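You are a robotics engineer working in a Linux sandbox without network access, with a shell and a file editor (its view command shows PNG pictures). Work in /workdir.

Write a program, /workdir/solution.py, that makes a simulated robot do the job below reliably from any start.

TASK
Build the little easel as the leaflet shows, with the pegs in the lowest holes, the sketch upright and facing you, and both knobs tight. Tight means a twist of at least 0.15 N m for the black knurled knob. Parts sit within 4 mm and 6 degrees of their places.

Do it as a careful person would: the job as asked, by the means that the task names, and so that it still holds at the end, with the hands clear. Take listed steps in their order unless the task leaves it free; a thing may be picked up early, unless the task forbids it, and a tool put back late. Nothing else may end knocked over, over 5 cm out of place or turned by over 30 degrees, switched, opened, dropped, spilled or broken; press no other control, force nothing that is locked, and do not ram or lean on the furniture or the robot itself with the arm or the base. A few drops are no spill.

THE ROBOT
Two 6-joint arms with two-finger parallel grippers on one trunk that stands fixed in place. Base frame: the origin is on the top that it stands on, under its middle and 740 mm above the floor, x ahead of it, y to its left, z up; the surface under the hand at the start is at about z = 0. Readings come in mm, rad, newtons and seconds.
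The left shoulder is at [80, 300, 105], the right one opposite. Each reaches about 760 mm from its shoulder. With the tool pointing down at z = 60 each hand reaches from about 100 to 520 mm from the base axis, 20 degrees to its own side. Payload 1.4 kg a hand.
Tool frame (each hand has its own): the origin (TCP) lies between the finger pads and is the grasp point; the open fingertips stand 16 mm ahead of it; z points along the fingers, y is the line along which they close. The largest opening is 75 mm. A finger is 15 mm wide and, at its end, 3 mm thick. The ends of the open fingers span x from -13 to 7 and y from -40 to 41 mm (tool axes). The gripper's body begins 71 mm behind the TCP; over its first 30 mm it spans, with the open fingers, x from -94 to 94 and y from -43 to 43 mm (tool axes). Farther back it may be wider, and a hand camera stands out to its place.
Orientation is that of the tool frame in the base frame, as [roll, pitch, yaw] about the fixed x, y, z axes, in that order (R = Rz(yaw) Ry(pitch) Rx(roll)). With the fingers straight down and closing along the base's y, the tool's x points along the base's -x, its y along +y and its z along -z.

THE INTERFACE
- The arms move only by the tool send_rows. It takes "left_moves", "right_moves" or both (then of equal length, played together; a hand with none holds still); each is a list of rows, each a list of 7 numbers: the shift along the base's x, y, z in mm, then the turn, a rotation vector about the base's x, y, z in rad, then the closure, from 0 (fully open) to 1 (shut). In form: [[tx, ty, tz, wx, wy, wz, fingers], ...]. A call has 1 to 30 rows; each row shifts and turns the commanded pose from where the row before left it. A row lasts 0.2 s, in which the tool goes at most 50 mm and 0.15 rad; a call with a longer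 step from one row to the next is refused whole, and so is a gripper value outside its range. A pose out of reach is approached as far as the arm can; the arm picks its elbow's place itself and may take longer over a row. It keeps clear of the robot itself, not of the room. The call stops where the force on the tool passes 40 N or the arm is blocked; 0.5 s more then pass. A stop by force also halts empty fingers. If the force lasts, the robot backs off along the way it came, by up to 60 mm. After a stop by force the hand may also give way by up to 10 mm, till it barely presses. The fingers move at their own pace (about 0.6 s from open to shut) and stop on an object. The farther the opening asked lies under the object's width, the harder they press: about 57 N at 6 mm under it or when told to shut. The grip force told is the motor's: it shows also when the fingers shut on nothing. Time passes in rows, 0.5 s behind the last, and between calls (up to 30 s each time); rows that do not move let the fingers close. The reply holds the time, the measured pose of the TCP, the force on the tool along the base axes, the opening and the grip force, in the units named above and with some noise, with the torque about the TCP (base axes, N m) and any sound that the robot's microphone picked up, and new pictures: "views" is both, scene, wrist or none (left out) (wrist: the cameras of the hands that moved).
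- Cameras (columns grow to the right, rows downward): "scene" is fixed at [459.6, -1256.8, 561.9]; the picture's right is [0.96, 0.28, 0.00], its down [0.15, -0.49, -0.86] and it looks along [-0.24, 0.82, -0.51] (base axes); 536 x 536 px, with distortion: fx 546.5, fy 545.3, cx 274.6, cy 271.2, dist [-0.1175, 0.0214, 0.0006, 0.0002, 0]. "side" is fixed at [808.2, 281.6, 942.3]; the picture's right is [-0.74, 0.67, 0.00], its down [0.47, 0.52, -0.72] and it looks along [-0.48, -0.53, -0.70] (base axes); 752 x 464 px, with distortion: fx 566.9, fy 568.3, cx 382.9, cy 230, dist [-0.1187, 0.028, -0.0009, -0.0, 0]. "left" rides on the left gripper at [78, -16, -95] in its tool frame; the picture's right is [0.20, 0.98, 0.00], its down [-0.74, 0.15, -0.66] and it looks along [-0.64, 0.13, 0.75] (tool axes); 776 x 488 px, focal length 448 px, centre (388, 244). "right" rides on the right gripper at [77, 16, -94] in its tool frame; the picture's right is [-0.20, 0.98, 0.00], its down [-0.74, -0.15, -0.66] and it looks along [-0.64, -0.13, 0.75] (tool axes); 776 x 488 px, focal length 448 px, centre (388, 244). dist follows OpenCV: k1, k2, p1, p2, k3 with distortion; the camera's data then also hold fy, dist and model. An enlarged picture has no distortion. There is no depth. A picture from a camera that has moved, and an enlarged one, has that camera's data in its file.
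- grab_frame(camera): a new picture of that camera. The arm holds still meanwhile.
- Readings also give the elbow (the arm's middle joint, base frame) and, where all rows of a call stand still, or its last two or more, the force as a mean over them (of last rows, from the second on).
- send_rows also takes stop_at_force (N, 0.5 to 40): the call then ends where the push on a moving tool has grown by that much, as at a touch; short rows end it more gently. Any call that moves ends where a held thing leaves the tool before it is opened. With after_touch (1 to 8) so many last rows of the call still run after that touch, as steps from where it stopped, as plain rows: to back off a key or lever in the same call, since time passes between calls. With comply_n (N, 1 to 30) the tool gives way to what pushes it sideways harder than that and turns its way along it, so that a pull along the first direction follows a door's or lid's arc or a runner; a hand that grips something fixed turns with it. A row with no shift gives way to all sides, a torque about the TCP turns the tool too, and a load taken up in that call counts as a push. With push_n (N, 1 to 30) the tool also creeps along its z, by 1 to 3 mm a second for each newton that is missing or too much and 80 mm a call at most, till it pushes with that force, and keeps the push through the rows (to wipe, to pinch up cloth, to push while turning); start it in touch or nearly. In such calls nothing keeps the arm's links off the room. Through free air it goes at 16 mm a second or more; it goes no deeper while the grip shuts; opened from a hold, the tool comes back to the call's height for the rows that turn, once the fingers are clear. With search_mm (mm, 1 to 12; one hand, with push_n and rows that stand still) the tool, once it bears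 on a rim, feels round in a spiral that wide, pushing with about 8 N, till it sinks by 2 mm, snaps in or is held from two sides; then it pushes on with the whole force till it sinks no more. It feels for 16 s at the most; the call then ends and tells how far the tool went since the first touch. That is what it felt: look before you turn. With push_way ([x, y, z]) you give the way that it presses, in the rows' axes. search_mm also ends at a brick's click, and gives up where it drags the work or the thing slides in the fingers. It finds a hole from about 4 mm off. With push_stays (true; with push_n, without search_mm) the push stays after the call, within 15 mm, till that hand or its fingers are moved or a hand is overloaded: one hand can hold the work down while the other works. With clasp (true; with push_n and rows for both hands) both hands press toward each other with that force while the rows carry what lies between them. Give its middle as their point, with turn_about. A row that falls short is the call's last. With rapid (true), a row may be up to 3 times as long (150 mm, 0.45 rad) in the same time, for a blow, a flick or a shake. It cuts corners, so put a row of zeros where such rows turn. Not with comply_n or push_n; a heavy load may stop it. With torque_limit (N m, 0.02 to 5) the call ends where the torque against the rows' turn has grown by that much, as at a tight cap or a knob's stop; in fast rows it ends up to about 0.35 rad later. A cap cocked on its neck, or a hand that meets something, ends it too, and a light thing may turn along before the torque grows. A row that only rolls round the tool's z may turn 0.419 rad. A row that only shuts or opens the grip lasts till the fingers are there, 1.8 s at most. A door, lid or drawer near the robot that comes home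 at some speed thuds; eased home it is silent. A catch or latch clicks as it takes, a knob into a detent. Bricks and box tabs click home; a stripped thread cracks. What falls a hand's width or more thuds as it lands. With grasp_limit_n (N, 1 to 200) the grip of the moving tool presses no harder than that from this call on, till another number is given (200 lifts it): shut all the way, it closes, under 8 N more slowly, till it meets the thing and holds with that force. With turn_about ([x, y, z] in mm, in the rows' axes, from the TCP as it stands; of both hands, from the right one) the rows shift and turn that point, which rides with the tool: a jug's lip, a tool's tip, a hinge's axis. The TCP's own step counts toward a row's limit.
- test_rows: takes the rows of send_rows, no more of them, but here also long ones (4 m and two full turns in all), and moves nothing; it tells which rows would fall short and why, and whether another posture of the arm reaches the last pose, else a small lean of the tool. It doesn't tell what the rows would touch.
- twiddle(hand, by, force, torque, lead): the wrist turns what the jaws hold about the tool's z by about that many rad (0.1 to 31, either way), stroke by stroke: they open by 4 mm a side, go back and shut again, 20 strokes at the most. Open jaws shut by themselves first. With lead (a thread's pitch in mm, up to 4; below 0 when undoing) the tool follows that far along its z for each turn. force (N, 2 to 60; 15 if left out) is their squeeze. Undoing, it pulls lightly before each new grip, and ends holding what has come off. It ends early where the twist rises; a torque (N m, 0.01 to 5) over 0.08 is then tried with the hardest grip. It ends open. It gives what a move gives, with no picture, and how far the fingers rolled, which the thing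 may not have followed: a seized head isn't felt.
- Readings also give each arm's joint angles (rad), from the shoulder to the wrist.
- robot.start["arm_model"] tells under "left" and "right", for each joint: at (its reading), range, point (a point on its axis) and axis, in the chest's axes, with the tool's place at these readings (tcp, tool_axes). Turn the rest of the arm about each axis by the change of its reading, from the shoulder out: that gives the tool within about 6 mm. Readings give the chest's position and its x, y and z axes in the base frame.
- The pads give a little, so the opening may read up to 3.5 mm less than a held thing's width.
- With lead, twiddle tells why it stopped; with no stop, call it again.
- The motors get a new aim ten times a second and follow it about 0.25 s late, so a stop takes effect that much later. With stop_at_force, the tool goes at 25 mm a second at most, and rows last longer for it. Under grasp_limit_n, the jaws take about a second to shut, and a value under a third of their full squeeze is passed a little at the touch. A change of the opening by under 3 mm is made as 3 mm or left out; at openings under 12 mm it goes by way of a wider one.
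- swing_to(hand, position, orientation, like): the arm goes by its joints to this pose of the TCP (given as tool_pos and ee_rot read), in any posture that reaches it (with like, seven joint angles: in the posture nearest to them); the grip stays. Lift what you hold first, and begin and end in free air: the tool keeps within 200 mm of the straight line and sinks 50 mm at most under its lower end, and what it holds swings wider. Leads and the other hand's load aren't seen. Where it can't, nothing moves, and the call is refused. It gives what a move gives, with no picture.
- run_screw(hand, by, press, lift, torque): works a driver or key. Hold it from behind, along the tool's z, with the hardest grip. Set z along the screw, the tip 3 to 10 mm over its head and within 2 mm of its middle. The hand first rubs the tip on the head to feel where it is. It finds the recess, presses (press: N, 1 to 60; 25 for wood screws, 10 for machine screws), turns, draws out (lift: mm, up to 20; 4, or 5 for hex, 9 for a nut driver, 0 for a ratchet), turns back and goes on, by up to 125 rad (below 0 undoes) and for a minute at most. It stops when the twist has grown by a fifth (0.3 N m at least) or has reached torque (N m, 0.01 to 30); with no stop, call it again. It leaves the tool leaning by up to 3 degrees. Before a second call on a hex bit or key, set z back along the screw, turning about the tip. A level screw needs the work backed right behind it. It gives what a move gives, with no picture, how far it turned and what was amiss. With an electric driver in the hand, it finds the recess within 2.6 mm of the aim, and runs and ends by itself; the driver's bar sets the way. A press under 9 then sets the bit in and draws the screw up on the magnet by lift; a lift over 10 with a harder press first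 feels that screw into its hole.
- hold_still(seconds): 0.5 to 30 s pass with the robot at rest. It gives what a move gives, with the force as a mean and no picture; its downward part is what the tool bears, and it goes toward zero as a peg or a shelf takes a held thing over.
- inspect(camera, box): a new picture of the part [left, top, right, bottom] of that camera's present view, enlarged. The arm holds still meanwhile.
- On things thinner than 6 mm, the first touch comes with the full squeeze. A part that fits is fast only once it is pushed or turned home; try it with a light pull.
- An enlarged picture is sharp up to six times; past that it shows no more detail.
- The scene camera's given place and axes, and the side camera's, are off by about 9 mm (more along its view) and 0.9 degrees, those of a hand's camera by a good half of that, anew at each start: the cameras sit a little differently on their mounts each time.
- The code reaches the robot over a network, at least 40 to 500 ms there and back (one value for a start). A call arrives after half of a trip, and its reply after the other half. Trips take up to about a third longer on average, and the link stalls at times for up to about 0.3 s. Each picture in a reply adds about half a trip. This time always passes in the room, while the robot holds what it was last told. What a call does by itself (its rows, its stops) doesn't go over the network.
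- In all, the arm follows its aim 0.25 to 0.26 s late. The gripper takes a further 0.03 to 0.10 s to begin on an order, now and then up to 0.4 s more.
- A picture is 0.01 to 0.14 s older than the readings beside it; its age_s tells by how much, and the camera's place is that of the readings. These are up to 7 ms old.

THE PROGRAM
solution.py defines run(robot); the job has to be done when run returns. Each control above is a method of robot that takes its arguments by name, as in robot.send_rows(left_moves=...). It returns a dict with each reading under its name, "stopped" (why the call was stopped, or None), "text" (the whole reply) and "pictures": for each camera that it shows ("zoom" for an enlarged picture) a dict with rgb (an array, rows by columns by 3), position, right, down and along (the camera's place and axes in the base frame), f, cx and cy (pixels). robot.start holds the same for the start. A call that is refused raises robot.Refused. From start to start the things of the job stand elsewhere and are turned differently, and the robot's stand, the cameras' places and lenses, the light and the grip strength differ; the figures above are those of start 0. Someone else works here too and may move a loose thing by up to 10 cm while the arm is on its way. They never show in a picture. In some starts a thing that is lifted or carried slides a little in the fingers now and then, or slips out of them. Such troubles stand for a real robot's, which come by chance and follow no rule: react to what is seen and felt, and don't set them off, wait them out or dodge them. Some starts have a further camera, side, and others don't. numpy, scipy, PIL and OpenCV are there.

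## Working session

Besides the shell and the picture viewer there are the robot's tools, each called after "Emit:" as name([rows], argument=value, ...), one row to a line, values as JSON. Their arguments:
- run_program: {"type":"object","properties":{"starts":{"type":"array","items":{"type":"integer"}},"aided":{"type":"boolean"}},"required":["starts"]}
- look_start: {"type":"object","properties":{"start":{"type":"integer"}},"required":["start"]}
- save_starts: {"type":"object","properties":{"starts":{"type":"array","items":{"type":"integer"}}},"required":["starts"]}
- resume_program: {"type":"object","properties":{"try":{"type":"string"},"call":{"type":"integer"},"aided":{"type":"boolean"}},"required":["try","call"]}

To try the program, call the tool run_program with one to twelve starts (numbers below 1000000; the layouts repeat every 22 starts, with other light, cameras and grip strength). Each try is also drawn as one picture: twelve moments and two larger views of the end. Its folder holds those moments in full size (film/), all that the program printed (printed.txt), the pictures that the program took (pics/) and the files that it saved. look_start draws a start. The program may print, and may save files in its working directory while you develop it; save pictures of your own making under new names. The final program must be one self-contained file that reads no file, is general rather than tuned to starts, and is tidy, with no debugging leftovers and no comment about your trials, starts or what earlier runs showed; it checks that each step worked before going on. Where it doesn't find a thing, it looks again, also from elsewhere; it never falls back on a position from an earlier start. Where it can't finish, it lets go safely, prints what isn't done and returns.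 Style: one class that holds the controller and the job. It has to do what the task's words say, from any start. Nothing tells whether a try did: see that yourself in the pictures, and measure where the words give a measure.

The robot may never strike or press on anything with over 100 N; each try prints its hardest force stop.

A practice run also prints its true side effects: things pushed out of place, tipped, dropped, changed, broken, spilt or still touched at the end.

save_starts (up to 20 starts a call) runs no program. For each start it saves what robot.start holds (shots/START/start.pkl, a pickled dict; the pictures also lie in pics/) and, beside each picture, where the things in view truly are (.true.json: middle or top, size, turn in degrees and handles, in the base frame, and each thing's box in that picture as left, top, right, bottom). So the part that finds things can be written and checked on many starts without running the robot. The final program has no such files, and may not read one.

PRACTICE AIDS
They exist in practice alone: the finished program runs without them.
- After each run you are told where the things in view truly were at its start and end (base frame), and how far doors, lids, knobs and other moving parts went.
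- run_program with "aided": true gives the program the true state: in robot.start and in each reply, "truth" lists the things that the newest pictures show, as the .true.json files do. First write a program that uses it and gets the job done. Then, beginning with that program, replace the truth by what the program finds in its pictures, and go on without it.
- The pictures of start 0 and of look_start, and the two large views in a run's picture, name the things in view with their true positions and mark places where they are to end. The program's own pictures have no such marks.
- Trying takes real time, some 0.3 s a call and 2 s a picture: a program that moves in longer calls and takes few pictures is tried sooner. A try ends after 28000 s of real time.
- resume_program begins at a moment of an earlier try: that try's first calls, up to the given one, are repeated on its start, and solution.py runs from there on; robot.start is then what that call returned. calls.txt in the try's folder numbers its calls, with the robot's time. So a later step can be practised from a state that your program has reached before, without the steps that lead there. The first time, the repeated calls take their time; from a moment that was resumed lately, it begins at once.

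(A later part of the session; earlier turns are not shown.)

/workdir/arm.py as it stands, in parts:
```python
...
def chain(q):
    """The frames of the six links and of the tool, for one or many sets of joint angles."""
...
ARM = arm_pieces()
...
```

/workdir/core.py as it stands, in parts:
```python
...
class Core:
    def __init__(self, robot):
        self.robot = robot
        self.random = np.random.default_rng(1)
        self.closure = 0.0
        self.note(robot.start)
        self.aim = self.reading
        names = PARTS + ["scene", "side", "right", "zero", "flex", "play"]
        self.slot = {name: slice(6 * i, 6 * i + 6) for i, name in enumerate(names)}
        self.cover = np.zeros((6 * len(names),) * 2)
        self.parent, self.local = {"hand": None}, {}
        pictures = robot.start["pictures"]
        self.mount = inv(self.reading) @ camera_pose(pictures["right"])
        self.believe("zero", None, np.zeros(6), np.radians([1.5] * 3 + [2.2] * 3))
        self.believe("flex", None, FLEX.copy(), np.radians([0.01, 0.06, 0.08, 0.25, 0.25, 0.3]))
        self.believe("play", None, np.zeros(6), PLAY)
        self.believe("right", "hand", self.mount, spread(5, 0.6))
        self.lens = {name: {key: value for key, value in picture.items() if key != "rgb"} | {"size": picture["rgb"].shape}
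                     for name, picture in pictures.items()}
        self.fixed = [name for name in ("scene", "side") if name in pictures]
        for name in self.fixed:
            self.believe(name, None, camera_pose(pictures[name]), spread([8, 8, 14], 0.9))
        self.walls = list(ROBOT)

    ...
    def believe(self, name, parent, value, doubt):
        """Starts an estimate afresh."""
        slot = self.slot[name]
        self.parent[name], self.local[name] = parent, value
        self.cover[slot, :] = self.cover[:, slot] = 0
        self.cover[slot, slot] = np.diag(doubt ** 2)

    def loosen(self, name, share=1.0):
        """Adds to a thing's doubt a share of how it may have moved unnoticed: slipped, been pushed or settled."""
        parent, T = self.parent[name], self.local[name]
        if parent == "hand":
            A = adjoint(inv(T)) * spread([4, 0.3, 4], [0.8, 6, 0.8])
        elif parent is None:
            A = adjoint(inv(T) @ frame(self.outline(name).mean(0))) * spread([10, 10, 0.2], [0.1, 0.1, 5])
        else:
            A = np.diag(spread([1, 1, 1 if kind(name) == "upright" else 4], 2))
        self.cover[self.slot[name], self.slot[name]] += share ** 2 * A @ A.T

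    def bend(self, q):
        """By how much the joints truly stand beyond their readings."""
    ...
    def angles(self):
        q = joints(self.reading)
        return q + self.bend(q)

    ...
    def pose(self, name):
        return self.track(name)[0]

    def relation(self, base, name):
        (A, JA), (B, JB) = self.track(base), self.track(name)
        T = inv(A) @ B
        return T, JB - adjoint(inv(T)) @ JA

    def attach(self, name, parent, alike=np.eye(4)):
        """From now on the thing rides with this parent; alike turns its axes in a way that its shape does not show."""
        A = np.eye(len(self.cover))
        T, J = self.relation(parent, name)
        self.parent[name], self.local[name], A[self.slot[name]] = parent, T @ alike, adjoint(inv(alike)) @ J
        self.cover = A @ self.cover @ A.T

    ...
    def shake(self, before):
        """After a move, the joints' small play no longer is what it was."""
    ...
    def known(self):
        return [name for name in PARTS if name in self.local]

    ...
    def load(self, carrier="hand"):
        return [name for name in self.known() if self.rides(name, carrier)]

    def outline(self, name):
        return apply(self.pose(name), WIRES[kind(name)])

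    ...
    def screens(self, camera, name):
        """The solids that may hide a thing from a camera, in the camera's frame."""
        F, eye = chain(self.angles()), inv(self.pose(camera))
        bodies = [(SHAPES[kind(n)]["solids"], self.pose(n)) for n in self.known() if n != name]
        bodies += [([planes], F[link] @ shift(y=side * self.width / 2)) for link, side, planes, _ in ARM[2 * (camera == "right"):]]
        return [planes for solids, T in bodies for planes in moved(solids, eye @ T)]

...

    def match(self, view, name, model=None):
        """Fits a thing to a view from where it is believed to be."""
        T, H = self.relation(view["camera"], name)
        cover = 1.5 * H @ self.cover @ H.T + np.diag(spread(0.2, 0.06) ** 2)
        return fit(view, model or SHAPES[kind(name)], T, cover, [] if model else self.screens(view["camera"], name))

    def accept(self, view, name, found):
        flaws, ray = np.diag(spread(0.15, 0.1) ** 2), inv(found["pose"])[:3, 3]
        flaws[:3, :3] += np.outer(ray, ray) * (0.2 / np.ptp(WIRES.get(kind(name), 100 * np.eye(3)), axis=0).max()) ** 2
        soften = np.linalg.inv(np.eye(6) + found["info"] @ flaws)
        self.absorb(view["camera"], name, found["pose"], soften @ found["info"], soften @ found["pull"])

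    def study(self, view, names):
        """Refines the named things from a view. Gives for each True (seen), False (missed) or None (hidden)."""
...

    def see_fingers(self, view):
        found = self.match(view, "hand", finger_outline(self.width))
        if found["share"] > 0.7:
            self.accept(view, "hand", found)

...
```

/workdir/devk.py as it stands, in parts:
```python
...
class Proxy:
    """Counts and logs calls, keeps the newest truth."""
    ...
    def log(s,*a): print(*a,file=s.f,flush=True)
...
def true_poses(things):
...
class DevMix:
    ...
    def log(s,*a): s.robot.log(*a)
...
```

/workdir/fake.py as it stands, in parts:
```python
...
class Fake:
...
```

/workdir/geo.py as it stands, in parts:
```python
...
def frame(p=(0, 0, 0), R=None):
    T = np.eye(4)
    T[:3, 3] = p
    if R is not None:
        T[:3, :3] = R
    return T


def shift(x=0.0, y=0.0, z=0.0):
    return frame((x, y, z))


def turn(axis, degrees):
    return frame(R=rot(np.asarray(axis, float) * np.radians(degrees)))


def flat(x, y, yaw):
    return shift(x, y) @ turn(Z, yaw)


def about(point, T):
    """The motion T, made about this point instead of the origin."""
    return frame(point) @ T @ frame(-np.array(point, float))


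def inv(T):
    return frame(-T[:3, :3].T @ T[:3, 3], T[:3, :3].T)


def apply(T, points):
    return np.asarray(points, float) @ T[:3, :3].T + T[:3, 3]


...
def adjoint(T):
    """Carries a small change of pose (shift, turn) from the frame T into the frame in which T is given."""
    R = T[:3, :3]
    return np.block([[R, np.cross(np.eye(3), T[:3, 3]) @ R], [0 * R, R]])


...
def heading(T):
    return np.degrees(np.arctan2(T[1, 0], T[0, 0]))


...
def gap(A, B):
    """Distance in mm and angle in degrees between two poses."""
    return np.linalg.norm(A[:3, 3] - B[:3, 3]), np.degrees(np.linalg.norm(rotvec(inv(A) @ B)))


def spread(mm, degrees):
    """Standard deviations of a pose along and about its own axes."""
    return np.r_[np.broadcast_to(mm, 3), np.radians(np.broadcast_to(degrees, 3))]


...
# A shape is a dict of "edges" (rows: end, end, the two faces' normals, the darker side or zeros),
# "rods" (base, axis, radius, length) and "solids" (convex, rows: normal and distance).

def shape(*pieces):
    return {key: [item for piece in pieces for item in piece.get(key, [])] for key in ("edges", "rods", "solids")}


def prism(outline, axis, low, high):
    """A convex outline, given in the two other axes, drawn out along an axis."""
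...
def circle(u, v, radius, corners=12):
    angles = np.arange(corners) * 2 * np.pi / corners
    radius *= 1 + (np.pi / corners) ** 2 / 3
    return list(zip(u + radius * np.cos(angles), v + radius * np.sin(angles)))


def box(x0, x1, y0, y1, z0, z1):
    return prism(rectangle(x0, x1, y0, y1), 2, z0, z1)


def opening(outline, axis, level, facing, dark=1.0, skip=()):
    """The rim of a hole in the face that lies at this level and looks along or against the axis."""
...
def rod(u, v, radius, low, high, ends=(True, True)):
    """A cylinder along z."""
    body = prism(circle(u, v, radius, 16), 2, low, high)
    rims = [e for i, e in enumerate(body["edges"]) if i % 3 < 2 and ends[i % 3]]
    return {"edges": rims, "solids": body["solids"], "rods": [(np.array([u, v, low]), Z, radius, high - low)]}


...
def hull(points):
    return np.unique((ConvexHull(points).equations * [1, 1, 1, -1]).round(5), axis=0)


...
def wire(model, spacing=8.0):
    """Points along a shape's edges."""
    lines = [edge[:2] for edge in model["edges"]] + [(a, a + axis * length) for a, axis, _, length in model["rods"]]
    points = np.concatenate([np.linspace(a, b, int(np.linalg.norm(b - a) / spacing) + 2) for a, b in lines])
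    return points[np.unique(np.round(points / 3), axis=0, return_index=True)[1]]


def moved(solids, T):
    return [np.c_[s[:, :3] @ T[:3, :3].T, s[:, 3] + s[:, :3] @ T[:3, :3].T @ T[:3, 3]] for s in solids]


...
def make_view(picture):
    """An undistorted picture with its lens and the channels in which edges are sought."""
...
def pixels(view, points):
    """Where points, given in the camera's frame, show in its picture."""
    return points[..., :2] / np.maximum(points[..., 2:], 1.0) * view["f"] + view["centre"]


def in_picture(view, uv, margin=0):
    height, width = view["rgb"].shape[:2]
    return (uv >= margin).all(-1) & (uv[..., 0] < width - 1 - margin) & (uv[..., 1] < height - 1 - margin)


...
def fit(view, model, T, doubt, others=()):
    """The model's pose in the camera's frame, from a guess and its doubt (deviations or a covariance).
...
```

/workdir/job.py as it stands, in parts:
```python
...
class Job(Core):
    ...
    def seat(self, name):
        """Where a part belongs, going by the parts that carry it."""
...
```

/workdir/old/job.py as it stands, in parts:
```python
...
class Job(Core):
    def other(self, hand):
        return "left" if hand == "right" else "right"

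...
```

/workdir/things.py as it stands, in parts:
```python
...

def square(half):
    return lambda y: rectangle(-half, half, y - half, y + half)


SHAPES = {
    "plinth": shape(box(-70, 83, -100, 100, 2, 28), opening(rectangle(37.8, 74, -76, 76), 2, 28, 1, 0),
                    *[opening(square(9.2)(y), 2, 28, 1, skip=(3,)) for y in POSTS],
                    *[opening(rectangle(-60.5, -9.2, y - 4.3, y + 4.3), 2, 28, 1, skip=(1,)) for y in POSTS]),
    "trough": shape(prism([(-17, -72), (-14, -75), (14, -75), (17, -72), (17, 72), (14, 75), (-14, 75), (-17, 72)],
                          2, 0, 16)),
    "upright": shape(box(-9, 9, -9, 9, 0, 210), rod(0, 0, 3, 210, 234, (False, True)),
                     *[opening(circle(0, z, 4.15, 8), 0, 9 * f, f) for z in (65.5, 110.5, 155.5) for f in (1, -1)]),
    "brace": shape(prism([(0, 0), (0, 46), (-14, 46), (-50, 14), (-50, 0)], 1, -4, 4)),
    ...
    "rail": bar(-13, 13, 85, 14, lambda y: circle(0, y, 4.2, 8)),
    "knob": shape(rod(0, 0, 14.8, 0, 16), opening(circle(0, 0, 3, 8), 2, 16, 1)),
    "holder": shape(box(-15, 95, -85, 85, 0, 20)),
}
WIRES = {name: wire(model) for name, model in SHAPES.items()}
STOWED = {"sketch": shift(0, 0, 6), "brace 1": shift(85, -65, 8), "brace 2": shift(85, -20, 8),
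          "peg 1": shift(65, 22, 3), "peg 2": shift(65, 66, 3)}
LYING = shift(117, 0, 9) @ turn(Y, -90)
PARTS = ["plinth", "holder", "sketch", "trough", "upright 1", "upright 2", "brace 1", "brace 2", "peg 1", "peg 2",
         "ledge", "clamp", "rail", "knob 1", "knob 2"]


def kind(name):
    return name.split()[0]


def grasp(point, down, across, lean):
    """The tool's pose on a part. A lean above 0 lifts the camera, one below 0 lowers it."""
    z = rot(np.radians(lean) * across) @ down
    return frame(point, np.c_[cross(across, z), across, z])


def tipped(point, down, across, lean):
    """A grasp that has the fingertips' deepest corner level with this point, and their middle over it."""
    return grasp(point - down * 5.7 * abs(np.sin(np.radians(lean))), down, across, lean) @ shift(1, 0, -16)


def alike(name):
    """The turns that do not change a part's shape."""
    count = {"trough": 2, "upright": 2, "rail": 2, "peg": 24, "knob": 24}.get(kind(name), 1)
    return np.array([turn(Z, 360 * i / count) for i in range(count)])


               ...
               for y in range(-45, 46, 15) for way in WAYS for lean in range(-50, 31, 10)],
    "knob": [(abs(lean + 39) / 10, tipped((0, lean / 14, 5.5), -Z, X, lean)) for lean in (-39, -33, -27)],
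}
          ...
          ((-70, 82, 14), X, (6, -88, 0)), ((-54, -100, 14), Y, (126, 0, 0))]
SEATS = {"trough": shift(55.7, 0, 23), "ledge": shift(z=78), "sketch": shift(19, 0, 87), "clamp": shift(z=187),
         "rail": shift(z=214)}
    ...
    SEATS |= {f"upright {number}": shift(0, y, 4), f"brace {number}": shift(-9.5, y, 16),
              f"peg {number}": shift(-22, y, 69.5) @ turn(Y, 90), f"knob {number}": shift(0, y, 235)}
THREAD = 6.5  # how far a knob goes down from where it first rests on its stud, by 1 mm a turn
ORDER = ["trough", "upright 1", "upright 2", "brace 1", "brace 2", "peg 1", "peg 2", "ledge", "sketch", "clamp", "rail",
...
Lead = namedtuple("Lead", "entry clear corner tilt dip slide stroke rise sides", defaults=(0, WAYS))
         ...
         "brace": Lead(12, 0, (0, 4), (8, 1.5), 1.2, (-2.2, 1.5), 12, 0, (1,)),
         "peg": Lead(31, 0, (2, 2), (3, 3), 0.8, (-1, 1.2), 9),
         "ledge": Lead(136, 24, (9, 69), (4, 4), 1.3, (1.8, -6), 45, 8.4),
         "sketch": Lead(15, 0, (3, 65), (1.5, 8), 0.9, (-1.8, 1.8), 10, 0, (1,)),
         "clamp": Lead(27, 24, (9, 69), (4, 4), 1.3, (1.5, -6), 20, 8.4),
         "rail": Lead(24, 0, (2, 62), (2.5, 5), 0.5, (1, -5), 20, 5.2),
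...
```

```bash
cd /workdir; python3 - <<'E'
import re
def sub(f,a,b,n=1):
    s=open(f).read(); assert s.count(a)>=1,(f,a); open(f,'w').write(s.replace(a,b) if n==0 else s.replace(a,b,n))
# ---- things
sub('things.py','''    "upright": shape(box(-9, 9, -9, 9, 0, 210), rod(0, 0, 3, 210, 234, (False, True)),
''','''    "upright": shape(box(-9, 9, -9, 9, 0, 210), rod(0, 0, 3, 210, 231.5, (False, False)), rod(0, 0, 2.2, 231.5, 234, (False, True)),
''')
sub('things.py','''    "knob": shape(rod(0, 0, 14.8, 0, 16), opening(circle(0, 0, 3, 8), 2, 16, 1)),
    "holder": shape(box(-15, 95, -85, 85, 0, 20)),
}
''','''    "knob": shape(rod(0, 0, 6.8, 0, 4.1, (True, False)), rod(0, 0, 14.8, 4.1, 16), opening(circle(0, 0, 3.1, 8), 2, 16, 1)),
    "holder": shape(box(-15, 95, -85, 85, 0, 20)),
    "leaflet": shape(prism([(96.5, 0), (-55, 265), (-96.5, 0)], 1, -210, 210)),
}
SHAPES["leaflet"]["edges"] = [edge for edge in SHAPES["leaflet"]["edges"] if max(edge[2][0], edge[3][0]) > 0.5]
''')
sub('things.py','''PARTS = ["plinth", "holder", "sketch", "trough", "upright 1", "upright 2", "brace 1", "brace 2", "peg 1", "peg 2",
         "ledge", "clamp", "rail", "knob 1", "knob 2"]
''','''PARTS = ["holder", "plinth", "leaflet", "ledge", "clamp", "rail", "upright 1", "upright 2", "trough", "knob 1", "knob 2",
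         *STOWED]
# Warmth and lightness, each from and to, counted from the table's.
TINTS = dict.fromkeys(SHAPES, (0.55, 3, -0.35, 3)) | {
    "clamp": (0.5, 3, -3, 0.25), "peg": (0.5, 3, -3, 3), "trough": (0.1, 0.55, -0.35, 3), "knob": (0.1, 0.6, -3, -0.05),
    "holder": (0.22, 0.75, -0.3, 3), "leaflet": (0.2, 3, -0.2, 3)}
TABLE = (-420, 320)  # from the wall to the front edge, along the holder's x
''')
sub('things.py','shift(z=187)','shift(z=178)')
sub('things.py','shift(-22, y, 69.5)','shift(-21, y, 69.5)')
sub('things.py','"peg": Lead(31,','"peg": Lead(30,')
sub('things.py','"clamp": Lead(27,','"clamp": Lead(36,')
sub('things.py','tipped((0, lean / 14, 5.5), -Z, X, lean)','tipped((0, lean / 14, 5), -Z, X, lean)',0)
sub('things.py','''THREAD = 6.5''','''HOSTS = {name: f"upright {name[-1]}" if kind(name) in ("peg", "knob") else "plinth" for name in SEATS} | {"sketch": "ledge"}
BARS = {"ledge": (12, 0.4), "clamp": (10, 0.7), "rail": (7, 0.8)}  # their holes' middle height and play
THREAD = 6.5''')
# ---- geo
open('geo.py','a').write('''

def tints(view):
    """Each pixel's warmth and lightness, counted from the table's, which is the bluest thing in view."""
    logs = np.log(cv2.GaussianBlur(view["rgb"].astype(np.float32), (0, 0), 1.0) + 6)
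    tint = np.dstack([logs[..., 0] - logs[..., 2], logs.mean(2)])
    lit = tint[view["rgb"].max(2) > 25]
    return tint - np.median(lit[lit[:, 0] < np.percentile(lit[:, 0], 5) + 0.12], axis=0)


def likeness(tint, bounds):
    """From -1 to 1, how well each pixel's tint keeps within the bounds."""
    return (np.minimum(tint - bounds[::2], bounds[1::2] - tint) / [0.06, 0.15]).min(2).clip(-1, 1).astype(np.float32)


def footprints(inside, around, outline, cell):
    """How well a convex outline fits at each cell of two maps, at its best heading, and that heading."""
    sides, reach = hull(outline), int(np.linalg.norm(outline, axis=1).max() / cell) + 5
    cells = np.moveaxis(np.mgrid[-reach:reach + 1, -reach:reach + 1], 0, 2) * cell
    headings, scores = np.arange(0, 360, 6), []
    for degrees in headings:
        beyond = (cells @ turn(Z, degrees)[:2, :2] @ sides[:, :2].T - sides[:, 2]).max(2)
        masks = (beyond < -2) & (beyond > -40), (beyond > 3) & (beyond < 12)
        scores.append(sum(cv2.filter2D(values, -1, (mask / mask.sum() / 2).astype(np.float32), borderType=cv2.BORDER_CONSTANT)
                          for values, mask in zip((inside, around), masks)))
    return np.max(scores, axis=0), headings[np.argmax(scores, axis=0)]
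''')
sub('geo.py','return np.unique((ConvexHull(points).equations * [1, 1, 1, -1]).round(5), axis=0)','''planes = ConvexHull(points).equations
    return np.unique(np.c_[planes[:, :-1], -planes[:, -1]].round(5), axis=0)''')
# ---- core
sub('core.py','''        """Starts an estimate afresh."""
        slot = self.slot[name]
        self.parent[name], self.local[name] = parent, value
        self.cover[slot, :] = self.cover[:, slot] = 0
        self.cover[slot, slot] = np.diag(doubt ** 2)
''','''        """Starts an estimate afresh, with deviations or a covariance for its doubt."""
        slot = self.slot[name]
        self.parent[name], self.local[name] = parent, value
        self.cover[slot, :] = self.cover[:, slot] = 0
        self.cover[slot, slot] = np.diag(doubt ** 2) if doubt.ndim == 1 else doubt

    def lay(self, name, T, mm, degrees):
        """Starts afresh the estimate of a thing that lies on the table."""
        self.believe(name, None, T, room_doubt(name, T, [mm, mm, 0.3], [0.1, 0.1, degrees]))
''')
sub('core.py','''        if parent == "hand":
            A = adjoint(inv(T)) * spread([4, 0.3, 4], [0.8, 6, 0.8])
        elif parent is None:
            A = adjoint(inv(T) @ frame(self.outline(name).mean(0))) * spread([10, 10, 0.2], [0.1, 0.1, 5])
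        else:
            A = np.diag(spread([1, 1, 1 if kind(name) == "upright" else 4], 2))
        self.cover[self.slot[name], self.slot[name]] += share ** 2 * A @ A.T
''','''        if parent == "hand":
            A = adjoint(inv(T)) * spread([4, 0.3, 4], [0.8, 6, 0.8])
            doubt = A @ A.T
        elif parent is None:
            doubt = room_doubt(name, T, [10, 10, 0.2], [0.1, 0.1, 5])
        else:
            doubt = np.diag(spread(*LOOSENESS.get(kind(name), ([0.7, 0.7, 3], 1.5))) ** 2)
        self.cover[self.slot[name], self.slot[name]] += share ** 2 * doubt
''')
sub('things.py','''def grasp(point''','''def room_doubt(name, T, mm, degrees):
    """The covariance of a part's pose T, from deviations along the room's axes and about the part's middle."""
    A = adjoint(inv(T) @ frame(apply(T, WIRES[kind(name)]).mean(0))) * spread(mm, degrees)
    return A @ A.T


def grasp(point''')
sub('things.py','THREAD = 6.5','''# How far, in mm and degrees, a touch may shift a part in its seat.
LOOSENESS = {"upright": (0.7, 2), "ledge": ([3, 3, 4], 2), "clamp": ([7, 7, 4], 2), "rail": ([8, 8, 2], 2),
             "sketch": ([0.7, 2, 3], [1, 4, 1]), "knob": ([0.5, 0.5, 2], 1)}
THREAD = 6.5''')
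sub('core.py','''    def match(self, view, name, model=None):
        """Fits a thing to a view from where it is believed to be."""
        T, H = self.relation(view["camera"], name)
        cover = 1.5 * H @ self.cover @ H.T + np.diag(spread(0.2, 0.06) ** 2)
''','''    def match(self, view, name, model=None, hint=0):
        """Fits a thing to a view from where it is believed to be; the hint is what a glance has told beyond that."""
        T, H = self.relation(view["camera"], name)
        cover = np.linalg.inv(np.linalg.inv(1.5 * H @ self.cover @ H.T + np.diag(spread(0.2, 0.06) ** 2)) + hint)
''')
sub('core.py','''    def see_fingers(self''','''    def hidden(self, view, name):
        """The pixels that the arm and the other known things cover."""
        F, eye = chain(self.angles()), inv(self.pose(view["camera"]))
        clouds = [apply(eye, self.outline(other)) for other in self.known() if other != name]
        clouds += [apply(eye @ F[link], points + Y * side * self.width / 2)
                   for link, side, _, points in ARM[2 * (view["camera"] == "right"):]]
        mask = np.zeros(view["rgb"].shape[:2], np.uint8)
        for points in clouds:
            if (points[:, 2] > 10).sum() > 2:
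                cv2.fillConvexPoly(mask, cv2.convexHull(pixels(view, points[points[:, 2] > 10]).astype(np.int32)), 1)
        return mask > 0

    def glance(self, view, name, rest):
        """The likeliest poses of a thing that rests on the table in this way, going by colour alone."""
        eye, hidden = inv(self.pose(view["camera"])), self.hidden(view, name)
        points = apply(rest, WIRES[kind(name)])
        points = points[points[:, 2] < 40]
        middle, cell = np.r_[(points.min(0) + points.max(0))[:2] / 2, 0], 4.0 if np.ptp(points) < 300 else 6.0
        table = np.moveaxis(np.mgrid[-200:820:cell, -1000:350:cell, 0:1], 0, 3)[:, :, 0]
        tint = tints(view)

        def spread_out(bounds, height):
            uv = pixels(view, apply(eye, table + height * Z)).astype(np.float32)
            return cv2.remap(likeness(tint, np.array(bounds)) * ~hidden, uv, None, cv2.INTER_LINEAR)

        top, bare = points[:, 2].max(), (-3, 0.17, -3, 3)
        score, headings = footprints(spread_out(TINTS[kind(name)], top), np.maximum(spread_out(bare, 0), spread_out(bare, top)),
                                     (points - middle)[:, :2], cell)
        if "holder" in self.local:
            ahead = apply(inv(self.pose("holder")), table)[..., 0]
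            score[(ahead < TABLE[0]) | (ahead > TABLE[1])] = -1
        poses = []
        for _ in range(3):
            at = np.unravel_index(score.argmax(), score.shape)
            T = flat(*table[at][:2], headings[at])
            uv = pixels(view, apply(eye @ T, points - middle))
            shown = (~hidden[tuple(uv[in_picture(view, uv)].astype(int).T[::-1])]).sum() / len(uv)
            if score[at] > 0.3 and (shown > 0.85 or name == "leaflet"):
                poses.append([T @ turn(Z, half) @ frame(-middle) @ rest for half in (0, 180)])
            self.log("   glance", name, table[at][:2], headings[at], score[at].round(2), round(shown, 2))
            score[np.linalg.norm(table - table[at], axis=2) < 25] = -1
        return poses

    def find(self, view, name):
        """Seeks a thing anywhere on the table in a view."""
        cover, local, parent = self.cover.copy(), dict(self.local), dict(self.parent)
        for pair in self.glance(view, name, LYING if kind(name) == "upright" else np.eye(4)):
            trials = []
            for T in pair[:1 if kind(name) in ("trough", "rail", "knob") else 2]:
                self.lay(name, T, 80, 30)
                found = self.match(view, name, hint=np.linalg.inv(room_doubt(name, T, [5, 5, 30], [20, 20, 3])))
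                trials.append((found["share"], T, found))
                self.log("   trial", name, round(found["share"], 2), found["pieces"])
            (share, T, found), *others = sorted(trials, key=lambda trial: -trial[0])
            if share > max([0.75] + [other[0] + 0.06 for other in others]) and found["pieces"] >= 10:
                self.lay(name, T, 80, 30)
                self.trace(view, name, found)
                self.accept(view, name, found)
                return True
        self.cover, self.local, self.parent = cover, local, parent
        return False

    def see_fingers(self''')
E
cat > t_det.py <<'E'
from fake import *
from job import *
import glob
class B(DevMix,Job):
    def trace(s,*a): pass
os.makedirs('/tmp/fk',exist_ok=True); os.chdir('/tmp/fk')
V=len(sys.argv)==2
for k in sys.argv[1:]:
    f=Fake(int(k)); b=B(Proxy(f)); t0=time.time()
    if V: b.log=print
    b.see_fingers(make_view(f.start['pictures']['right'])|{'camera':'right'})
    for i,(p,t) in enumerate(pickle.load(open(f'/workdir/runs/023_start{k}/out.pkl','rb'))):
        v=make_view(p)|{'camera':'right'}; before=b.reading; b.reading=v['pose']@inv(b.mount); b.shake(before)
        b.study(v,b.known())
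        for n in PARTS:
            if n not in b.local and n not in STOWED and n!='leaflet' and b.find(v,n) and n=='holder':
                for m,T in STOWED.items(): b.believe(m,'holder',T,spread([.5,.5,.2],1.))
    TP=true_poses(f.start['truth']); out=[]
    for n in PARTS:
        if n in STOWED or n=='leaflet': continue
        if n not in b.local: out.append(n+' MISSING'); continue
        T=b.pose(n); c=[P for m,P in TP.items() if kind(m)==kind(n)]; P=min(c,key=lambda P:gap(P,T)[0])
        a=min(gap(P@A,T)[1] for A in alike(n)); out.append(f'{n[:4]} {gap(P,T)[0]:.0f}/{a:.0f}')
    print(k,'%.0fs'%(time.time()-t0),*out,flush=True)
E
python3 t_det.py 12
```

```text
   glance holder [220. -24.] 0 0.61 0.71
   glance holder [220.   4.] 0 0.45 0.78
   glance holder [560. 304.] 84 0.43 0.63
   glance plinth [540.  16.] 0 0.27 0.25
   glance plinth [544. -12.] 0 0.25 0.19
   glance plinth [564.   4.] 96 0.24 0.27
   glance ledge [492.   8.] 0 0.44 0.53
   glance ledge [492. -20.] 0 0.42 0.56
   glance ledge [492. -48.] 0 0.4 0.49
   glance clamp [400. 212.] 30 0.3 0.37
   glance clamp [108. -32.] 174 0.27 0.24
   glance clamp [420. 196.] 30 0.27 0.2
   glance rail [488.  -4.] 0 0.5 0.69
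   glance rail [488. -32.] 180 0.49 0.66
   glance rail [496. -56.] 180 0.43 0.56
   glance upright 1 [480. -60.] 90 0.4 0.6
   glance upright 1 [480. -32.] 90 0.4 0.66
   glance upright 1 [484.  20.] 276 0.39 0.61
   glance upright 2 [480. -60.] 90 0.4 0.6
   glance upright 2 [480. -32.] 90 0.4 0.66
   glance upright 2 [484.  20.] 276 0.39 0.61
   glance trough [548. 284.] 84 0.38 0.79
   glance trough [260. -12.] 0 0.36 1.0
   glance trough [548. 336.] 90 0.35 1.0
   trial trough 0.59 46
   trial trough 0.11 37
   glance knob 1 [316.  16.] 0 1.0 1.0
   glance knob 1 [-116.   40.] 66 0.72 1.0
   glance knob 1 [-92.  32.] 6 0.7 1.0
   trial knob 1 0.94 32
   glance knob 2 [-108.   44.] 66 0.72 1.0
   glance knob 2 [-48.  -4.] 36 0.7 1.0
   glance knob 2 [-80.  36.] 24 0.7 1.0
   trial knob 2 0.24 33
   trial knob 2 0.55 33
   trial knob 2 0.21 33
   glance holder [220. -20.] 0 0.69 0.9
   glance holder [220.   8.] 0 0.45 0.99
   glance holder [ 552. -332.] 0 0.42 0.8
   trial holder 0.83 54
   trial holder 0.83 54
   trial holder 0.47 62
   trial holder 0.47 62
   glance plinth [ 560. -172.] 180 0.5 0.89
   glance plinth [ 556. -200.] 180 0.49 0.9
   glance plinth [ 560. -144.] 180 0.49 0.91
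   trial plinth 0.28 95
   trial plinth 0.28 86
   trial plinth 0.31 90
   trial plinth 0.24 90
   trial plinth 0.28 94
   trial plinth 0.27 86
   glance ledge [ 508. -240.] 0 0.45 1.0
   glance ledge [ 508. -268.] 0 0.45 1.0
   glance ledge [ 508. -212.] 0 0.45 1.0
   trial ledge 0.24 86
   trial ledge 0.23 87
   trial ledge 0.26 88
   trial ledge 0.23 90
   trial ledge 0.24 84
   trial ledge 0.25 84
   glance clamp [ 304. -120.] 174 0.25 0.17
   glance clamp [360. 200.] 270 0.24 0.31
   glance clamp [388. 200.] 270 0.24 0.31
   glance rail [ 500. -208.] 180 0.48 1.0
   glance rail [ 500. -236.] 180 0.48 1.0
   glance rail [ 500. -140.] 180 0.48 1.0
   trial rail 0.43 61
   trial rail 0.43 61
   trial rail 0.42 59
   glance upright 1 [ 496. -268.] 90 0.51 1.0
   glance upright 1 [ 496. -240.] 90 0.5 1.0
   glance upright 1 [ 496. -196.] 90 0.5 1.0
   trial upright 1 0.42 84
   trial upright 1 0.37 84
   trial upright 1 0.4 83
   trial upright 1 0.39 84
   trial upright 1 0.41 82
   trial upright 1 0.41 82
   glance upright 2 [ 496. -268.] 90 0.51 1.0
   glance upright 2 [ 496. -240.] 90 0.5 1.0
   glance upright 2 [ 496. -196.] 90 0.5 1.0
   trial upright 2 0.42 84
   trial upright 2 0.37 84
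   trial upright 2 0.4 83
   trial upright 2 0.39 84
   trial upright 2 0.41 82
   trial upright 2 0.41 82
   glance trough [ 424. -316.] 24 0.89 0.86
   glance trough [ 412. -292.] 24 0.74 1.0
   glance trough [ 432. -340.] 24 0.65 0.69
   trial trough 0.9 42
   glance knob 2 [ 352. -172.] 0 0.98 1.0
   glance knob 2 [ 356. -340.] 66 0.52 0.85
   glance knob 2 [316.  16.] 0 0.5 0.07
   trial knob 2 1.0 29
   glance holder [ 536. -512.] 0 0.42 0.83
   glance holder [ 536. -484.] 0 0.41 0.93
   glance holder [ 536. -540.] 0 0.4 0.73
   trial holder 0.27 49
   trial holder 0.27 49
   glance plinth [ 552. -232.] 0 0.42 0.9
   glance plinth [ 552. -204.] 0 0.41 0.82
   glance plinth [ 552. -260.] 0 0.4 0.97
   trial plinth 0.21 111
   trial plinth 0.17 112
   trial plinth 0.2 119
   trial plinth 0.17 118
   glance ledge [ 268. -240.] 90 0.55 0.99
   glance ledge [ 240. -240.] 90 0.52 0.92
   glance ledge [ 508. -528.] 0 0.49 0.94
   trial ledge 0.26 110
   trial ledge 0.27 108
   trial ledge 0.3 105
   trial ledge 0.33 105
   trial ledge 0.19 77
   trial ledge 0.35 75
   glance clamp [ 260. -236.] 270 0.43 0.99
   glance clamp [ 504. -148.] 180 0.35 0.94
   glance clamp [ 412. -316.] 24 0.35 0.57
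   trial clamp 0.31 78
   trial clamp 0.37 78
   trial clamp 0.28 65
   trial clamp 0.27 66
   glance rail [ 380. -460.] 84 0.8 1.0
   glance rail [ 420. -660.] 156 0.78 0.94
   glance rail [ 348. -456.] 84 0.72 0.94
   trial rail 0.49 63
   trial rail 0.98 51
   glance upright 1 [ 352. -456.] 354 0.82 0.88
   glance upright 1 [ 380. -460.] 174 0.71 0.96
   glance upright 1 [ 324. -452.] 354 0.67 0.78
   trial upright 1 0.96 74
   trial upright 1 0.92 78
   trial upright 1 0.6 82
   trial upright 1 0.65 85
   glance upright 2 [ 352. -456.] 354 0.82 0.88
   glance upright 2 [ 380. -460.] 174 0.71 0.96
   glance upright 2 [ 324. -452.] 354 0.67 0.78
   trial upright 2 0.96 74
   trial upright 2 0.92 78
   trial upright 2 0.6 82
   trial upright 2 0.65 85
   glance holder [ 532. -668.] 6 0.5 0.89
   glance holder [ 528. -640.] 6 0.5 0.88
   glance holder [ 528. -600.] 0 0.49 0.83
   trial holder 0.24 50
   trial holder 0.24 50
   trial holder 0.36 50
   trial holder 0.36 50
   glance plinth [ 548. -900.] 180 0.46 0.87
   glance plinth [ 548. -844.] 0 0.46 0.77
   glance plinth [ 548. -816.] 180 0.45 0.78
   trial plinth 0.29 86
   trial plinth 0.24 82
   glance ledge [ 148. -684.] 12 0.8 1.0
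   glance ledge [ 268. -668.] 174 0.75 1.0
   glance ledge [ 264. -696.] 174 0.62 1.0
   trial ledge 0.81 96
   trial ledge 0.5 96
   glance clamp [ 268. -676.] 174 0.94 1.0
   glance clamp [ 272. -648.] 174 0.72 1.0
   glance clamp [ 264. -704.] 174 0.7 1.0
   trial clamp 0.66 65
   trial clamp 0.79 67
   glance upright 1 [ 344. -456.] 354 0.72 0.79
   glance upright 1 [ 372. -460.] 174 0.64 0.86
   glance upright 1 [ 400. -464.] 174 0.6 0.95
   trial upright 1 0.52 73
   trial upright 1 0.51 76
   trial upright 1 0.64 81
   trial upright 1 0.4 84
   glance upright 2 [ 344. -456.] 354 0.72 0.79
   glance upright 2 [ 372. -460.] 174 0.64 0.86
   glance upright 2 [ 400. -464.] 174 0.6 0.95
   trial upright 2 0.52 73
   trial upright 2 0.51 76
   trial upright 2 0.64 81
   trial upright 2 0.4 84
12 70s holder MISSING plinth MISSING ledg 3/0 clam 2/0 rail 3/0 upright 1 MISSING upright 2 MISSING trou 5/0 knob 6/5 knob 5/1
```

```bash
cd /workdir; cat > ed.py <<'E'
def sub(f,a,b):
    s=open(f).read(); assert s.count(a)==1,(f,s.count(a),a); open(f,'w').write(s.replace(a,b))
def swap(f,start,end,new):
    """replace from the line starting with `start` up to (not including) the one starting with `end`"""
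    s=open(f).read(); assert s.count(start)==1,(f,start,s.count(start)); i=s.index(start); j=s.index(end,i+len(start)) if end else len(s)
    open(f,'w').write(s[:i]+new+s[j:])
E
python3 - <<'E'
from ed import *
sub('geo.py','''# "rods" (base, axis, radius, length) and "solids" (convex, rows: normal and distance).

def shape(*pieces):
    return {key: [item for piece in pieces for item in piece.get(key, [])] for key in ("edges", "rods", "solids")}
''','''# "rods" (base, axis, radius, length), "solids" (convex, rows: normal and distance) and its plain "body".

def shape(*pieces):
    whole = {key: [item for piece in pieces for item in piece.get(key, [])] for key in ("edges", "rods", "solids")}
    return whole | {"body": pieces[0].get("body", {"rods": [], "solids": []} | pieces[0])}


def placed(model, T):
    R = T[:3, :3]
    return {"edges": [np.r_[apply(T, edge[:2]), edge[2:] @ R.T] for edge in map(np.array, model["edges"])],
            "rods": [(apply(T, base), R @ axis, *size) for base, axis, *size in model["rods"]],
            "solids": moved(model["solids"], T)}
''')
swap('geo.py','def tints(view)','def likeness','''def tints(rgb):
    """Each pixel's warmth and lightness, counted from the table's, which is the bluest thing in view."""
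    logs = np.log(cv2.GaussianBlur(rgb.astype(np.float32), (0, 0), 1.0) + 6)
    tint = np.dstack([logs[..., 0] - logs[..., 2], logs.mean(2)])
    lit = tint[::3, ::3][rgb[::3, ::3].max(2) > 25]
    return tint - np.median(lit[lit[:, 0] < np.percentile(lit[:, 0], 5) + 0.12], axis=0)


''')
sub('geo.py','''    headings, scores = np.arange(0, 360, 6), []
''','''    headings, scores = np.arange(0, 180, 6 if reach > 10 else 30), []
''')
sub('things.py','shape(rod(0, 0, 6.8, 0, 4.1, (True, False)), rod(0, 0, 14.8, 4.1, 16),','shape(rod(0, 0, 14.8, 4.1, 16), rod(0, 0, 6.8, 0, 4.1, (True, False)),')
sub('things.py','''    "leaflet": shape(prism([(96.5, 0), (-55, 265), (-96.5, 0)], 1, -210, 210)),
}
SHAPES["leaflet"]["edges"] = [edge for edge in SHAPES["leaflet"]["edges"] if max(edge[2][0], edge[3][0]) > 0.5]
''','''    "leaflet": shape(front(prism([(96.5, 0), (-55, 265), (-96.5, 0)], 1, -210, 210))),
}
''')
sub('things.py','''def square(half)''','''def front(body):
    return body | {"edges": [edge for edge in body["edges"] if max(edge[2][0], edge[3][0]) > 0.5]}


def square(half)''')
sub('things.py','''def room_doubt''','''FILLED = shape(SHAPES["holder"], *[placed(SHAPES[kind(name)], T) for name, T in STOWED.items()])


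def room_doubt''')
sub('core.py','''        return fit(view, model or SHAPES[kind(name)], T, cover, [] if model else self.screens(view["camera"], name))''',
'''        return fit(view, model or SHAPES[kind(name)], T, cover, [] if name == "hand" else self.screens(view["camera"], name))''')
swap('core.py','    def glance(self','    def see_fingers','''    def glance(self, view, name, rest):
        """The likeliest poses of a thing that rests on the table in this way, going by colour alone."""
        eye, hidden = inv(self.pose(view["camera"])), self.hidden(view, name)
        points = apply(rest, wire(SHAPES[kind(name)]["body"]))
        middle, cell = np.r_[(points.min(0) + points.max(0))[:2] / 2, 0], 4.0 if np.ptp(points) < 300 else 8.0
        table = np.moveaxis(np.mgrid[-200:820:cell, -1000:350:cell, 0:1], 0, 3)[:, :, 0]
        ahead = apply(inv(self.pose("holder")), table)[..., 0] if "holder" in self.local else 0
        top, tint = min(points[:, 2].max(), 20), view.setdefault("tint", tints(view["rgb"]))
        inside, *bare = (cv2.remap(likeness(tint, np.array(bounds)) * ~hidden,
                                   pixels(view, apply(eye, table + height * Z)).astype(np.float32), None, cv2.INTER_LINEAR)
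                         for bounds, height in ((TINTS[kind(name)], top), (TINTS["table"], 0), (TINTS["table"], top)))
        score, headings = footprints(inside, np.max(bare, axis=0), (points - middle)[:, :2], cell)
        score *= (ahead > TABLE[0]) & (ahead < TABLE[1])
        for _ in range(3):
            at = np.unravel_index(score.argmax(), score.shape)
            T = flat(*table[at][:2], headings[at]) @ frame(-middle)
            uv = pixels(view, apply(eye @ T, points))
            shown = (~hidden[tuple(uv[in_picture(view, uv)].astype(int).T[::-1])]).sum() / len(uv)
            self.log("   glance", name, table[at][:2], headings[at], score[at].round(2), round(shown, 2))
            if score[at] > 0.5 and shown > 0.8:
                yield T @ rest, inv(rest) @ about(middle, turn(Z, 180)) @ rest
            score[np.linalg.norm(table - table[at], axis=2) < 35] = 0

    def find(self, view, name):
        """Seeks a thing anywhere on the table in a view: by its colour, by its plain body, and then its way round."""
        before = self.cover.copy(), dict(self.local), dict(self.parent)
        model = FILLED if name == "holder" else SHAPES[kind(name)]
        for T, flip in list(self.glance(view, name, LYING if kind(name) == "upright" else np.eye(4))):
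            self.lay(name, T, 80, 30)
            found = self.match(view, name, model["body"], np.linalg.inv(room_doubt(name, T, [5, 5, 30], [20, 20, 3])))
            self.log("   body", name, round(found["share"], 2), found["pieces"])
            if found["share"] > 0.6:
                self.accept(view, name, found)
                shares = []
                for _ in range(2):
                    self.attach(name, None, flip)
                    shares.append(self.match(view, name, model)["share"])
                self.log("   ways", np.round(shares, 2))
                if max(shares) > 0.72 and (np.ptp(shares) > 0.08 or kind(name) in ("trough", "rail", "knob")):
                    self.attach(name, None, flip if shares[0] > shares[1] else np.eye(4))
                    return self.study(view, [name])[name]
            self.cover, self.local, self.parent = before[0].copy(), dict(before[1]), dict(before[2])
        return False

''')
sub('things.py','''"leaflet": (0.2, 3, -0.2, 3)}''','''"leaflet": (0.2, 3, -0.2, 3), "table": (-3, 0.17, -3, 3)}''')
E
python3 t_det.py 12 | grep -v "glance.* 0\.[0-4][0-9]\? [01]"
```

```text
   glance holder [220. -24.] 0 0.61 0.71
   glance rail [488.  -4.] 0 0.5 0.7
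   glance knob 1 [316.  16.] 0 1.0 1.0
   glance knob 1 [-116.   40.] 30 0.72 1.0
   glance knob 1 [-56.  -8.] 60 0.7 1.0
   body knob 1 0.92 24
   ways [0.94 0.94]
   glance knob 2 [-92.  40.] 30 0.71 1.0
   glance knob 2 [-48.  -4.] 60 0.71 1.0
   glance knob 2 [-28.  48.] 60 0.62 1.0
   body knob 2 0.12 25
   body knob 2 0.64 25
   ways [0.55 0.55]
   body knob 2 0.46 24
   glance holder [220. -20.] 0 0.7 0.9
   body holder 0.83 53
   ways [0.37 0.92]
   glance trough [ 416. -324.] 24 0.9 0.86
   glance trough [ 400. -292.] 24 0.68 1.0
   glance trough [ 432. -360.] 24 0.59 0.65
   body trough 0.87 31
   ways [0.87 0.87]
   glance knob 2 [ 352. -172.] 0 0.99 1.0
   glance knob 2 [ 352. -340.] 30 0.52 0.74
   glance knob 2 [316.  12.] 0 0.5 0.2
   body knob 2 1.0 18
   ways [1. 1.]
   glance ledge [ 268. -240.] 90 0.55 0.99
   body ledge 0.39 64
   glance rail [ 372. -460.] 84 0.8 1.0
   glance rail [ 412. -660.] 156 0.78 0.89
   glance rail [ 336. -456.] 84 0.7 0.87
   body rail 0.67 48
   ways [0.52 0.52]
   body rail 0.97 39
   ways [0.98 0.98]
   glance upright 1 [ 356. -460.] 174 0.86 0.9
   glance upright 1 [ 320. -456.] 174 0.7 0.75
   glance upright 1 [ 392. -464.] 174 0.65 1.0
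   body upright 1 0.66 50
   ways [0.8  0.49]
   glance upright 2 [ 488. -524.] 90 0.52 0.97
   glance upright 2 [ 484. -176.] 90 0.51 1.0
   body upright 2 0.31 49
   body upright 2 0.36 59
   glance ledge [ 152. -684.] 12 0.77 1.0
   glance ledge [ 268. -680.] 174 0.75 1.0
   glance ledge [ 272. -644.] 174 0.58 1.0
   body ledge 0.7 60
   ways [0.5  0.81]
   glance clamp [ 268. -672.] 174 0.94 1.0
   glance clamp [ 264. -708.] 174 0.67 1.0
   glance clamp [ 272. -636.] 174 0.67 1.0
   body clamp 0.68 53
   ways [0.75 0.62]
   glance upright 2 [ 488. -812.] 90 0.5 1.0
   glance upright 2 [ 488. -392.] 90 0.5 1.0
   glance upright 2 [ 488. -776.] 90 0.5 1.0
12 29s hold 8/0 plinth MISSING ledg 2/0 clam 4/1 rail 6/0 upri 7/1 upright 2 MISSING trou 7/0 knob 9/5 knob 8/1
```

```bash
cd /workdir; python3 - <<'E'
from ed import *
sub('core.py','''            if score[at] > 0.5 and shown > 0.8:
                yield T @ rest, inv(rest) @ about(middle, turn(Z, 180)) @ rest''','''            if score[at] > 0.62 * shown and shown > (0.3 if name == "leaflet" else 0.65):
                yield T @ rest, inv(rest) @ about(middle, turn(Z, 180)) @ rest, min(score[at] / shown, 1)''')
sub('core.py','for T, flip in list(','for T, flip, score in list(')
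sub('core.py','if max(shares) > 0.72 and','if max(shares) > max(0.68, 1.55 - score) and')
sub('core.py','view.setdefault("tint", tints(view["rgb"]))','tints(view["rgb"])')
E
python3 -m cProfile -s cumtime t_det.py 12 1 2>&1 | head -40 | cut -c1-150
```

```text
12 29s hold 8/1 plinth MISSING ledg 2/0 clam 4/1 rail 6/0 upri 8/1 upright 2 MISSING trou 7/0 knob 9/5 knob 8/1
1 29s hold 12/0 plinth MISSING ledg 8/0 clam 9/1 rail 12/1 upri 11/1 upri 12/1 trou 13/0 knob 14/0 knob 13/2
         3141604 function calls (2974050 primitive calls) in 59.801 seconds

   Ordered by: cumulative time

   ncalls  tottime  percall  cumtime  percall filename:lineno(function)
    385/1    0.007    0.000   59.803   59.803 {built-in method builtins.exec}
        1    0.005    0.005   59.802   59.802 t_det.py:1(<module>)
       53    0.015    0.000   54.560    1.029 core.py:241(find)
      103    0.184    0.002   46.228    0.449 core.py:218(glance)
       53    0.530    0.010   34.638    0.654 geo.py:379(footprints)
     2966    0.389    0.000   32.684    0.011 {built-in method builtins.sum}
     4410    0.167    0.000   31.727    0.007 geo.py:387(<genexpr>)
     2940   31.416    0.011   31.416    0.011 {filter2D}
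      159    0.019    0.000   10.557    0.066 core.py:172(match)
      212    0.152    0.001    8.262    0.039 core.py:226(<genexpr>)
      159    0.051    0.000    8.087    0.051 geo.py:341(fit)
    83447    6.955    0.000    6.955    0.000 {method 'reduce' of 'numpy.ufunc' objects}
      159    2.777    0.017    6.951    0.044 geo.py:374(likeness)
      318    1.322    0.004    5.991    0.019 geo.py:313(search)
       25    0.002    0.000    5.167    0.207 core.py:184(study)
    16889    0.025    0.000    4.142    0.000 {method 'min' of 'numpy.ndarray' objects}
    16964    0.013    0.000    4.118    0.000 _methods.py:45(_amin)
6913/2978    0.182    0.000    3.164    0.001 core.py:71(track)
       56    0.006    0.000    2.908    0.052 __init__.py:1(<module>)
      608    0.234    0.000    2.238    0.004 geo.py:235(visible_pieces)
      524    0.867    0.002    2.195    0.004 geo.py:296(align)
     2104    0.005    0.000    1.843    0.001 core.py:89(pose)
      157    0.033    0.000    1.783    0.011 core.py:142(screens)
       53    0.560    0.011    1.769    0.033 geo.py:366(tints)
     1216    1.163    0.001    1.627    0.001 geo.py:224(behind)
      437    0.010    0.000    1.488    0.003 core.py:92(relation)
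    10295    0.045    0.000    1.447    0.000 fromnumeric.py:51(_wrapfunc)
    477/2    0.006    0.000    1.347    0.673 <frozen importlib._bootstrap>:1349(_find_and_load)
    476/2    0.004    0.000    1.347    0.673 <frozen importlib._bootstrap>:1304(_find_and_load_unlocked)
    456/2    0.003    0.000    1.346    0.673 <frozen importlib._bootstrap>:911(_load_unlocked)
    371/2    0.002    0.000    1.346    0.673 <frozen importlib._bootstrap_external>:1017(exec_module)
   1122/5    0.004    0.000    1.345    0.269 <frozen importlib._bootstrap>:480(_call_with_frames_removed)
        1    0.000    0.000    1.343    1.343 fake.py:1(<module>)
```

```bash
cd /workdir; python3 - <<'E'
from ed import *
swap('geo.py','def likeness',None,'''def likeness(tint, bounds):
    """From -1 to 1, how well each tint keeps within the bounds."""
    warmth, lightness = np.moveaxis(tint, 2, 0)
    return np.min([(warmth - bounds[0]) / 0.06, (bounds[1] - warmth) / 0.06,
                   (lightness - bounds[2]) / 0.15, (bounds[3] - lightness) / 0.15], axis=0).clip(-1, 1)


def footprints(inside, around, places, outline, cell):
    """How well a convex outline fits at these cells of two maps, at its best heading, and that heading."""
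    sides, reach = hull(outline), int(np.linalg.norm(outline, axis=1).max() / cell) + 5
    spots = np.random.default_rng(0).uniform(-reach * cell, reach * cell, (6000, 2))
    beyond = (spots @ sides[:, :2].T - sides[:, 2]).max(1)
    probes = spots[(beyond < -2) & (beyond > -40)][:70], spots[(beyond > 3) & (beyond < 12)][:110]
    maps, stride = [np.pad(values, reach).ravel() for values in (inside, around)], [inside.shape[1] + 2 * reach, 1]
    headings, index = np.arange(0, 180, 6), (places + reach) @ stride
    scores = [sum(values[index[:, None] + np.round(points @ turn(Z, -degrees)[:2, :2] / cell).astype(int) @ stride].mean(1) / 2
                  for values, points in zip(maps, probes)) for degrees in headings]
    return np.max(scores, axis=0), headings[np.argmax(scores, axis=0)]
''')
swap('core.py','        ahead = apply(inv(self.pose("holder")), table)','    def find(self','''        ahead = apply(inv(self.pose("holder")), table)[..., 0] if "holder" in self.local else 0
        top = min(points[:, 2].max(), 20)
        tint = np.dstack([tints(view["rgb"]), ~hidden]).astype(np.float32)
        high, low = (cv2.remap(tint, pixels(view, apply(eye, table + height * Z)).astype(np.float32), None, cv2.INTER_LINEAR)
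                     for height in (top, 0))
        inside = likeness(high[..., :2], TINTS[kind(name)]) * high[..., 2]
        around = np.maximum(*(likeness(level[..., :2], TINTS["table"]) * level[..., 2] for level in (high, low)))
        near = cv2.blur(inside, (3, 3) if np.ptp(points, axis=0)[:2].min() < 40 else (11, 11))
        places = np.argwhere((near > 0.1) & (ahead > TABLE[0]) & (ahead < TABLE[1]))
        if not len(places):
            return
        score, headings = footprints(inside, around, places, (points - middle)[:, :2], cell)
        places = table[tuple(places.T)]
        for _ in range(3):
            at = score.argmax()
            T = flat(*places[at, :2], headings[at]) @ frame(-middle)
            uv = pixels(view, apply(eye @ T, points))
            shown = (~hidden[tuple(uv[in_picture(view, uv)].astype(int).T[::-1])]).sum() / len(uv)
            self.log("   glance", name, places[at, :2], headings[at], score[at].round(2), round(shown, 2))
            if score[at] > 0.62 * shown and shown > (0.3 if name == "leaflet" else 0.65):
                yield T @ rest, inv(rest) @ about(middle, turn(Z, 180)) @ rest, min(score[at] / shown, 1)
            score[np.linalg.norm(places - places[at], axis=1) < 35] = 0

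''')
E
python3 t_det.py 1 2 6 7 10 12 13 16 19 24 39; python3 t_det.py 1 | grep -A3 "glance plinth"
```

```text
1 8s hold 12/0 plinth MISSING ledg 8/0 clam 9/1 rail 12/1 upri 11/1 upri 12/1 trou 13/0 knob 14/3 knob 13/7
2 9s hold 10/0 plin 10/0 ledg 9/0 clam 9/1 rail 10/0 upri 11/0 upri 12/0 trou 11/0 knob 12/1 knob 12/5
6 9s hold 11/1 plinth MISSING ledge MISSING clam 7/1 rail 8/1 upri 9/1 upri 10/0 trou 9/1 knob 12/0 knob 11/7
7 8s hold 10/0 plinth MISSING ledge MISSING clam 11/0 rail 12/0 upri 12/0 upri 12/1 trou 11/0 knob 12/1 knob 12/4
10 8s hold 7/0 plinth MISSING ledg 1/1 clam 1/1 rail 3/1 upri 2/0 upri 3/1 trou 4/0 knob 7/5 knob 6/6
12 8s hold 11/1 plinth MISSING ledg 3/1 clam 7/1 rail 10/1 upri 13/2 upright 2 MISSING trou 13/1 knob 12/5 knob 15/1
13 9s hold 8/0 plinth MISSING ledg 6/1 clam 6/0 rail 7/0 upri 8/0 upright 2 MISSING trou 8/0 knob 9/5 knob 9/6
16 7s hold 7/2 plinth MISSING ledge MISSING clam 21/1 rail 34/1 upright 1 MISSING upright 2 MISSING trou 14/1 knob 10/5 knob 11/6
19 7s hold 18/1 plinth MISSING ledg 11/0 clam 12/1 rail 13/1 upri 14/1 upright 2 MISSING trou 16/1 knob 19/4 knob 18/3
24 8s hold 11/0 plinth MISSING ledg 5/1 clam 5/1 rail 6/0 upri 9/1 upri 10/1 trou 9/1 knob 12/7 knob 11/7
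39 8s hold 12/1 plinth MISSING ledge MISSING clamp MISSING rail 8/0 upri 9/1 upri 8/0 trou 10/0 knob 11/3 knob 12/2
   glance plinth [516. -56.] 18 0.08 0.22
   glance plinth [ 252. -172.] 72 0.07 0.23
   glance plinth [ 320. -160.] 114 0.06 0.33
   glance ledge [ 272. -152.] 84 0.3 0.22
   glance ledge [ 236. -144.] 90 0.26 0.25
   glance ledge [ 320. -160.] 78 0.25 0.24
--
   glance plinth [ 252. -156.] 168 0.26 0.55
   glance plinth [ 532. -120.] 42 0.23 0.78
   glance plinth [536. -80.] 0 0.22 0.84
   glance ledge [ 536. -324.] 0 0.47 0.85
   glance ledge [ 240. -144.] 120 0.42 0.6
   glance ledge [ 536. -288.] 0 0.4 1.0
--
   glance plinth [ 236. -228.] 168 0.59 0.6
   glance plinth [ 216. -196.] 78 0.46 0.68
   glance plinth [ 252. -192.] 162 0.38 0.74
   body plinth 0.45 73
   glance ledge [ 320. -580.] 174 0.66 0.7
   glance ledge [ 324. -532.] 174 0.49 0.88
--
   glance plinth [ 532. -572.] 0 0.32 0.72
   glance plinth [ 244. -264.] 126 0.31 0.45
   glance plinth [ 540. -608.] 42 0.31 0.64
   glance ledge [ 236. -604.] 174 0.63 0.76
   glance ledge [ 228. -304.] 90 0.59 0.85
   glance ledge [ 536. -356.] 0 0.57 0.87
```

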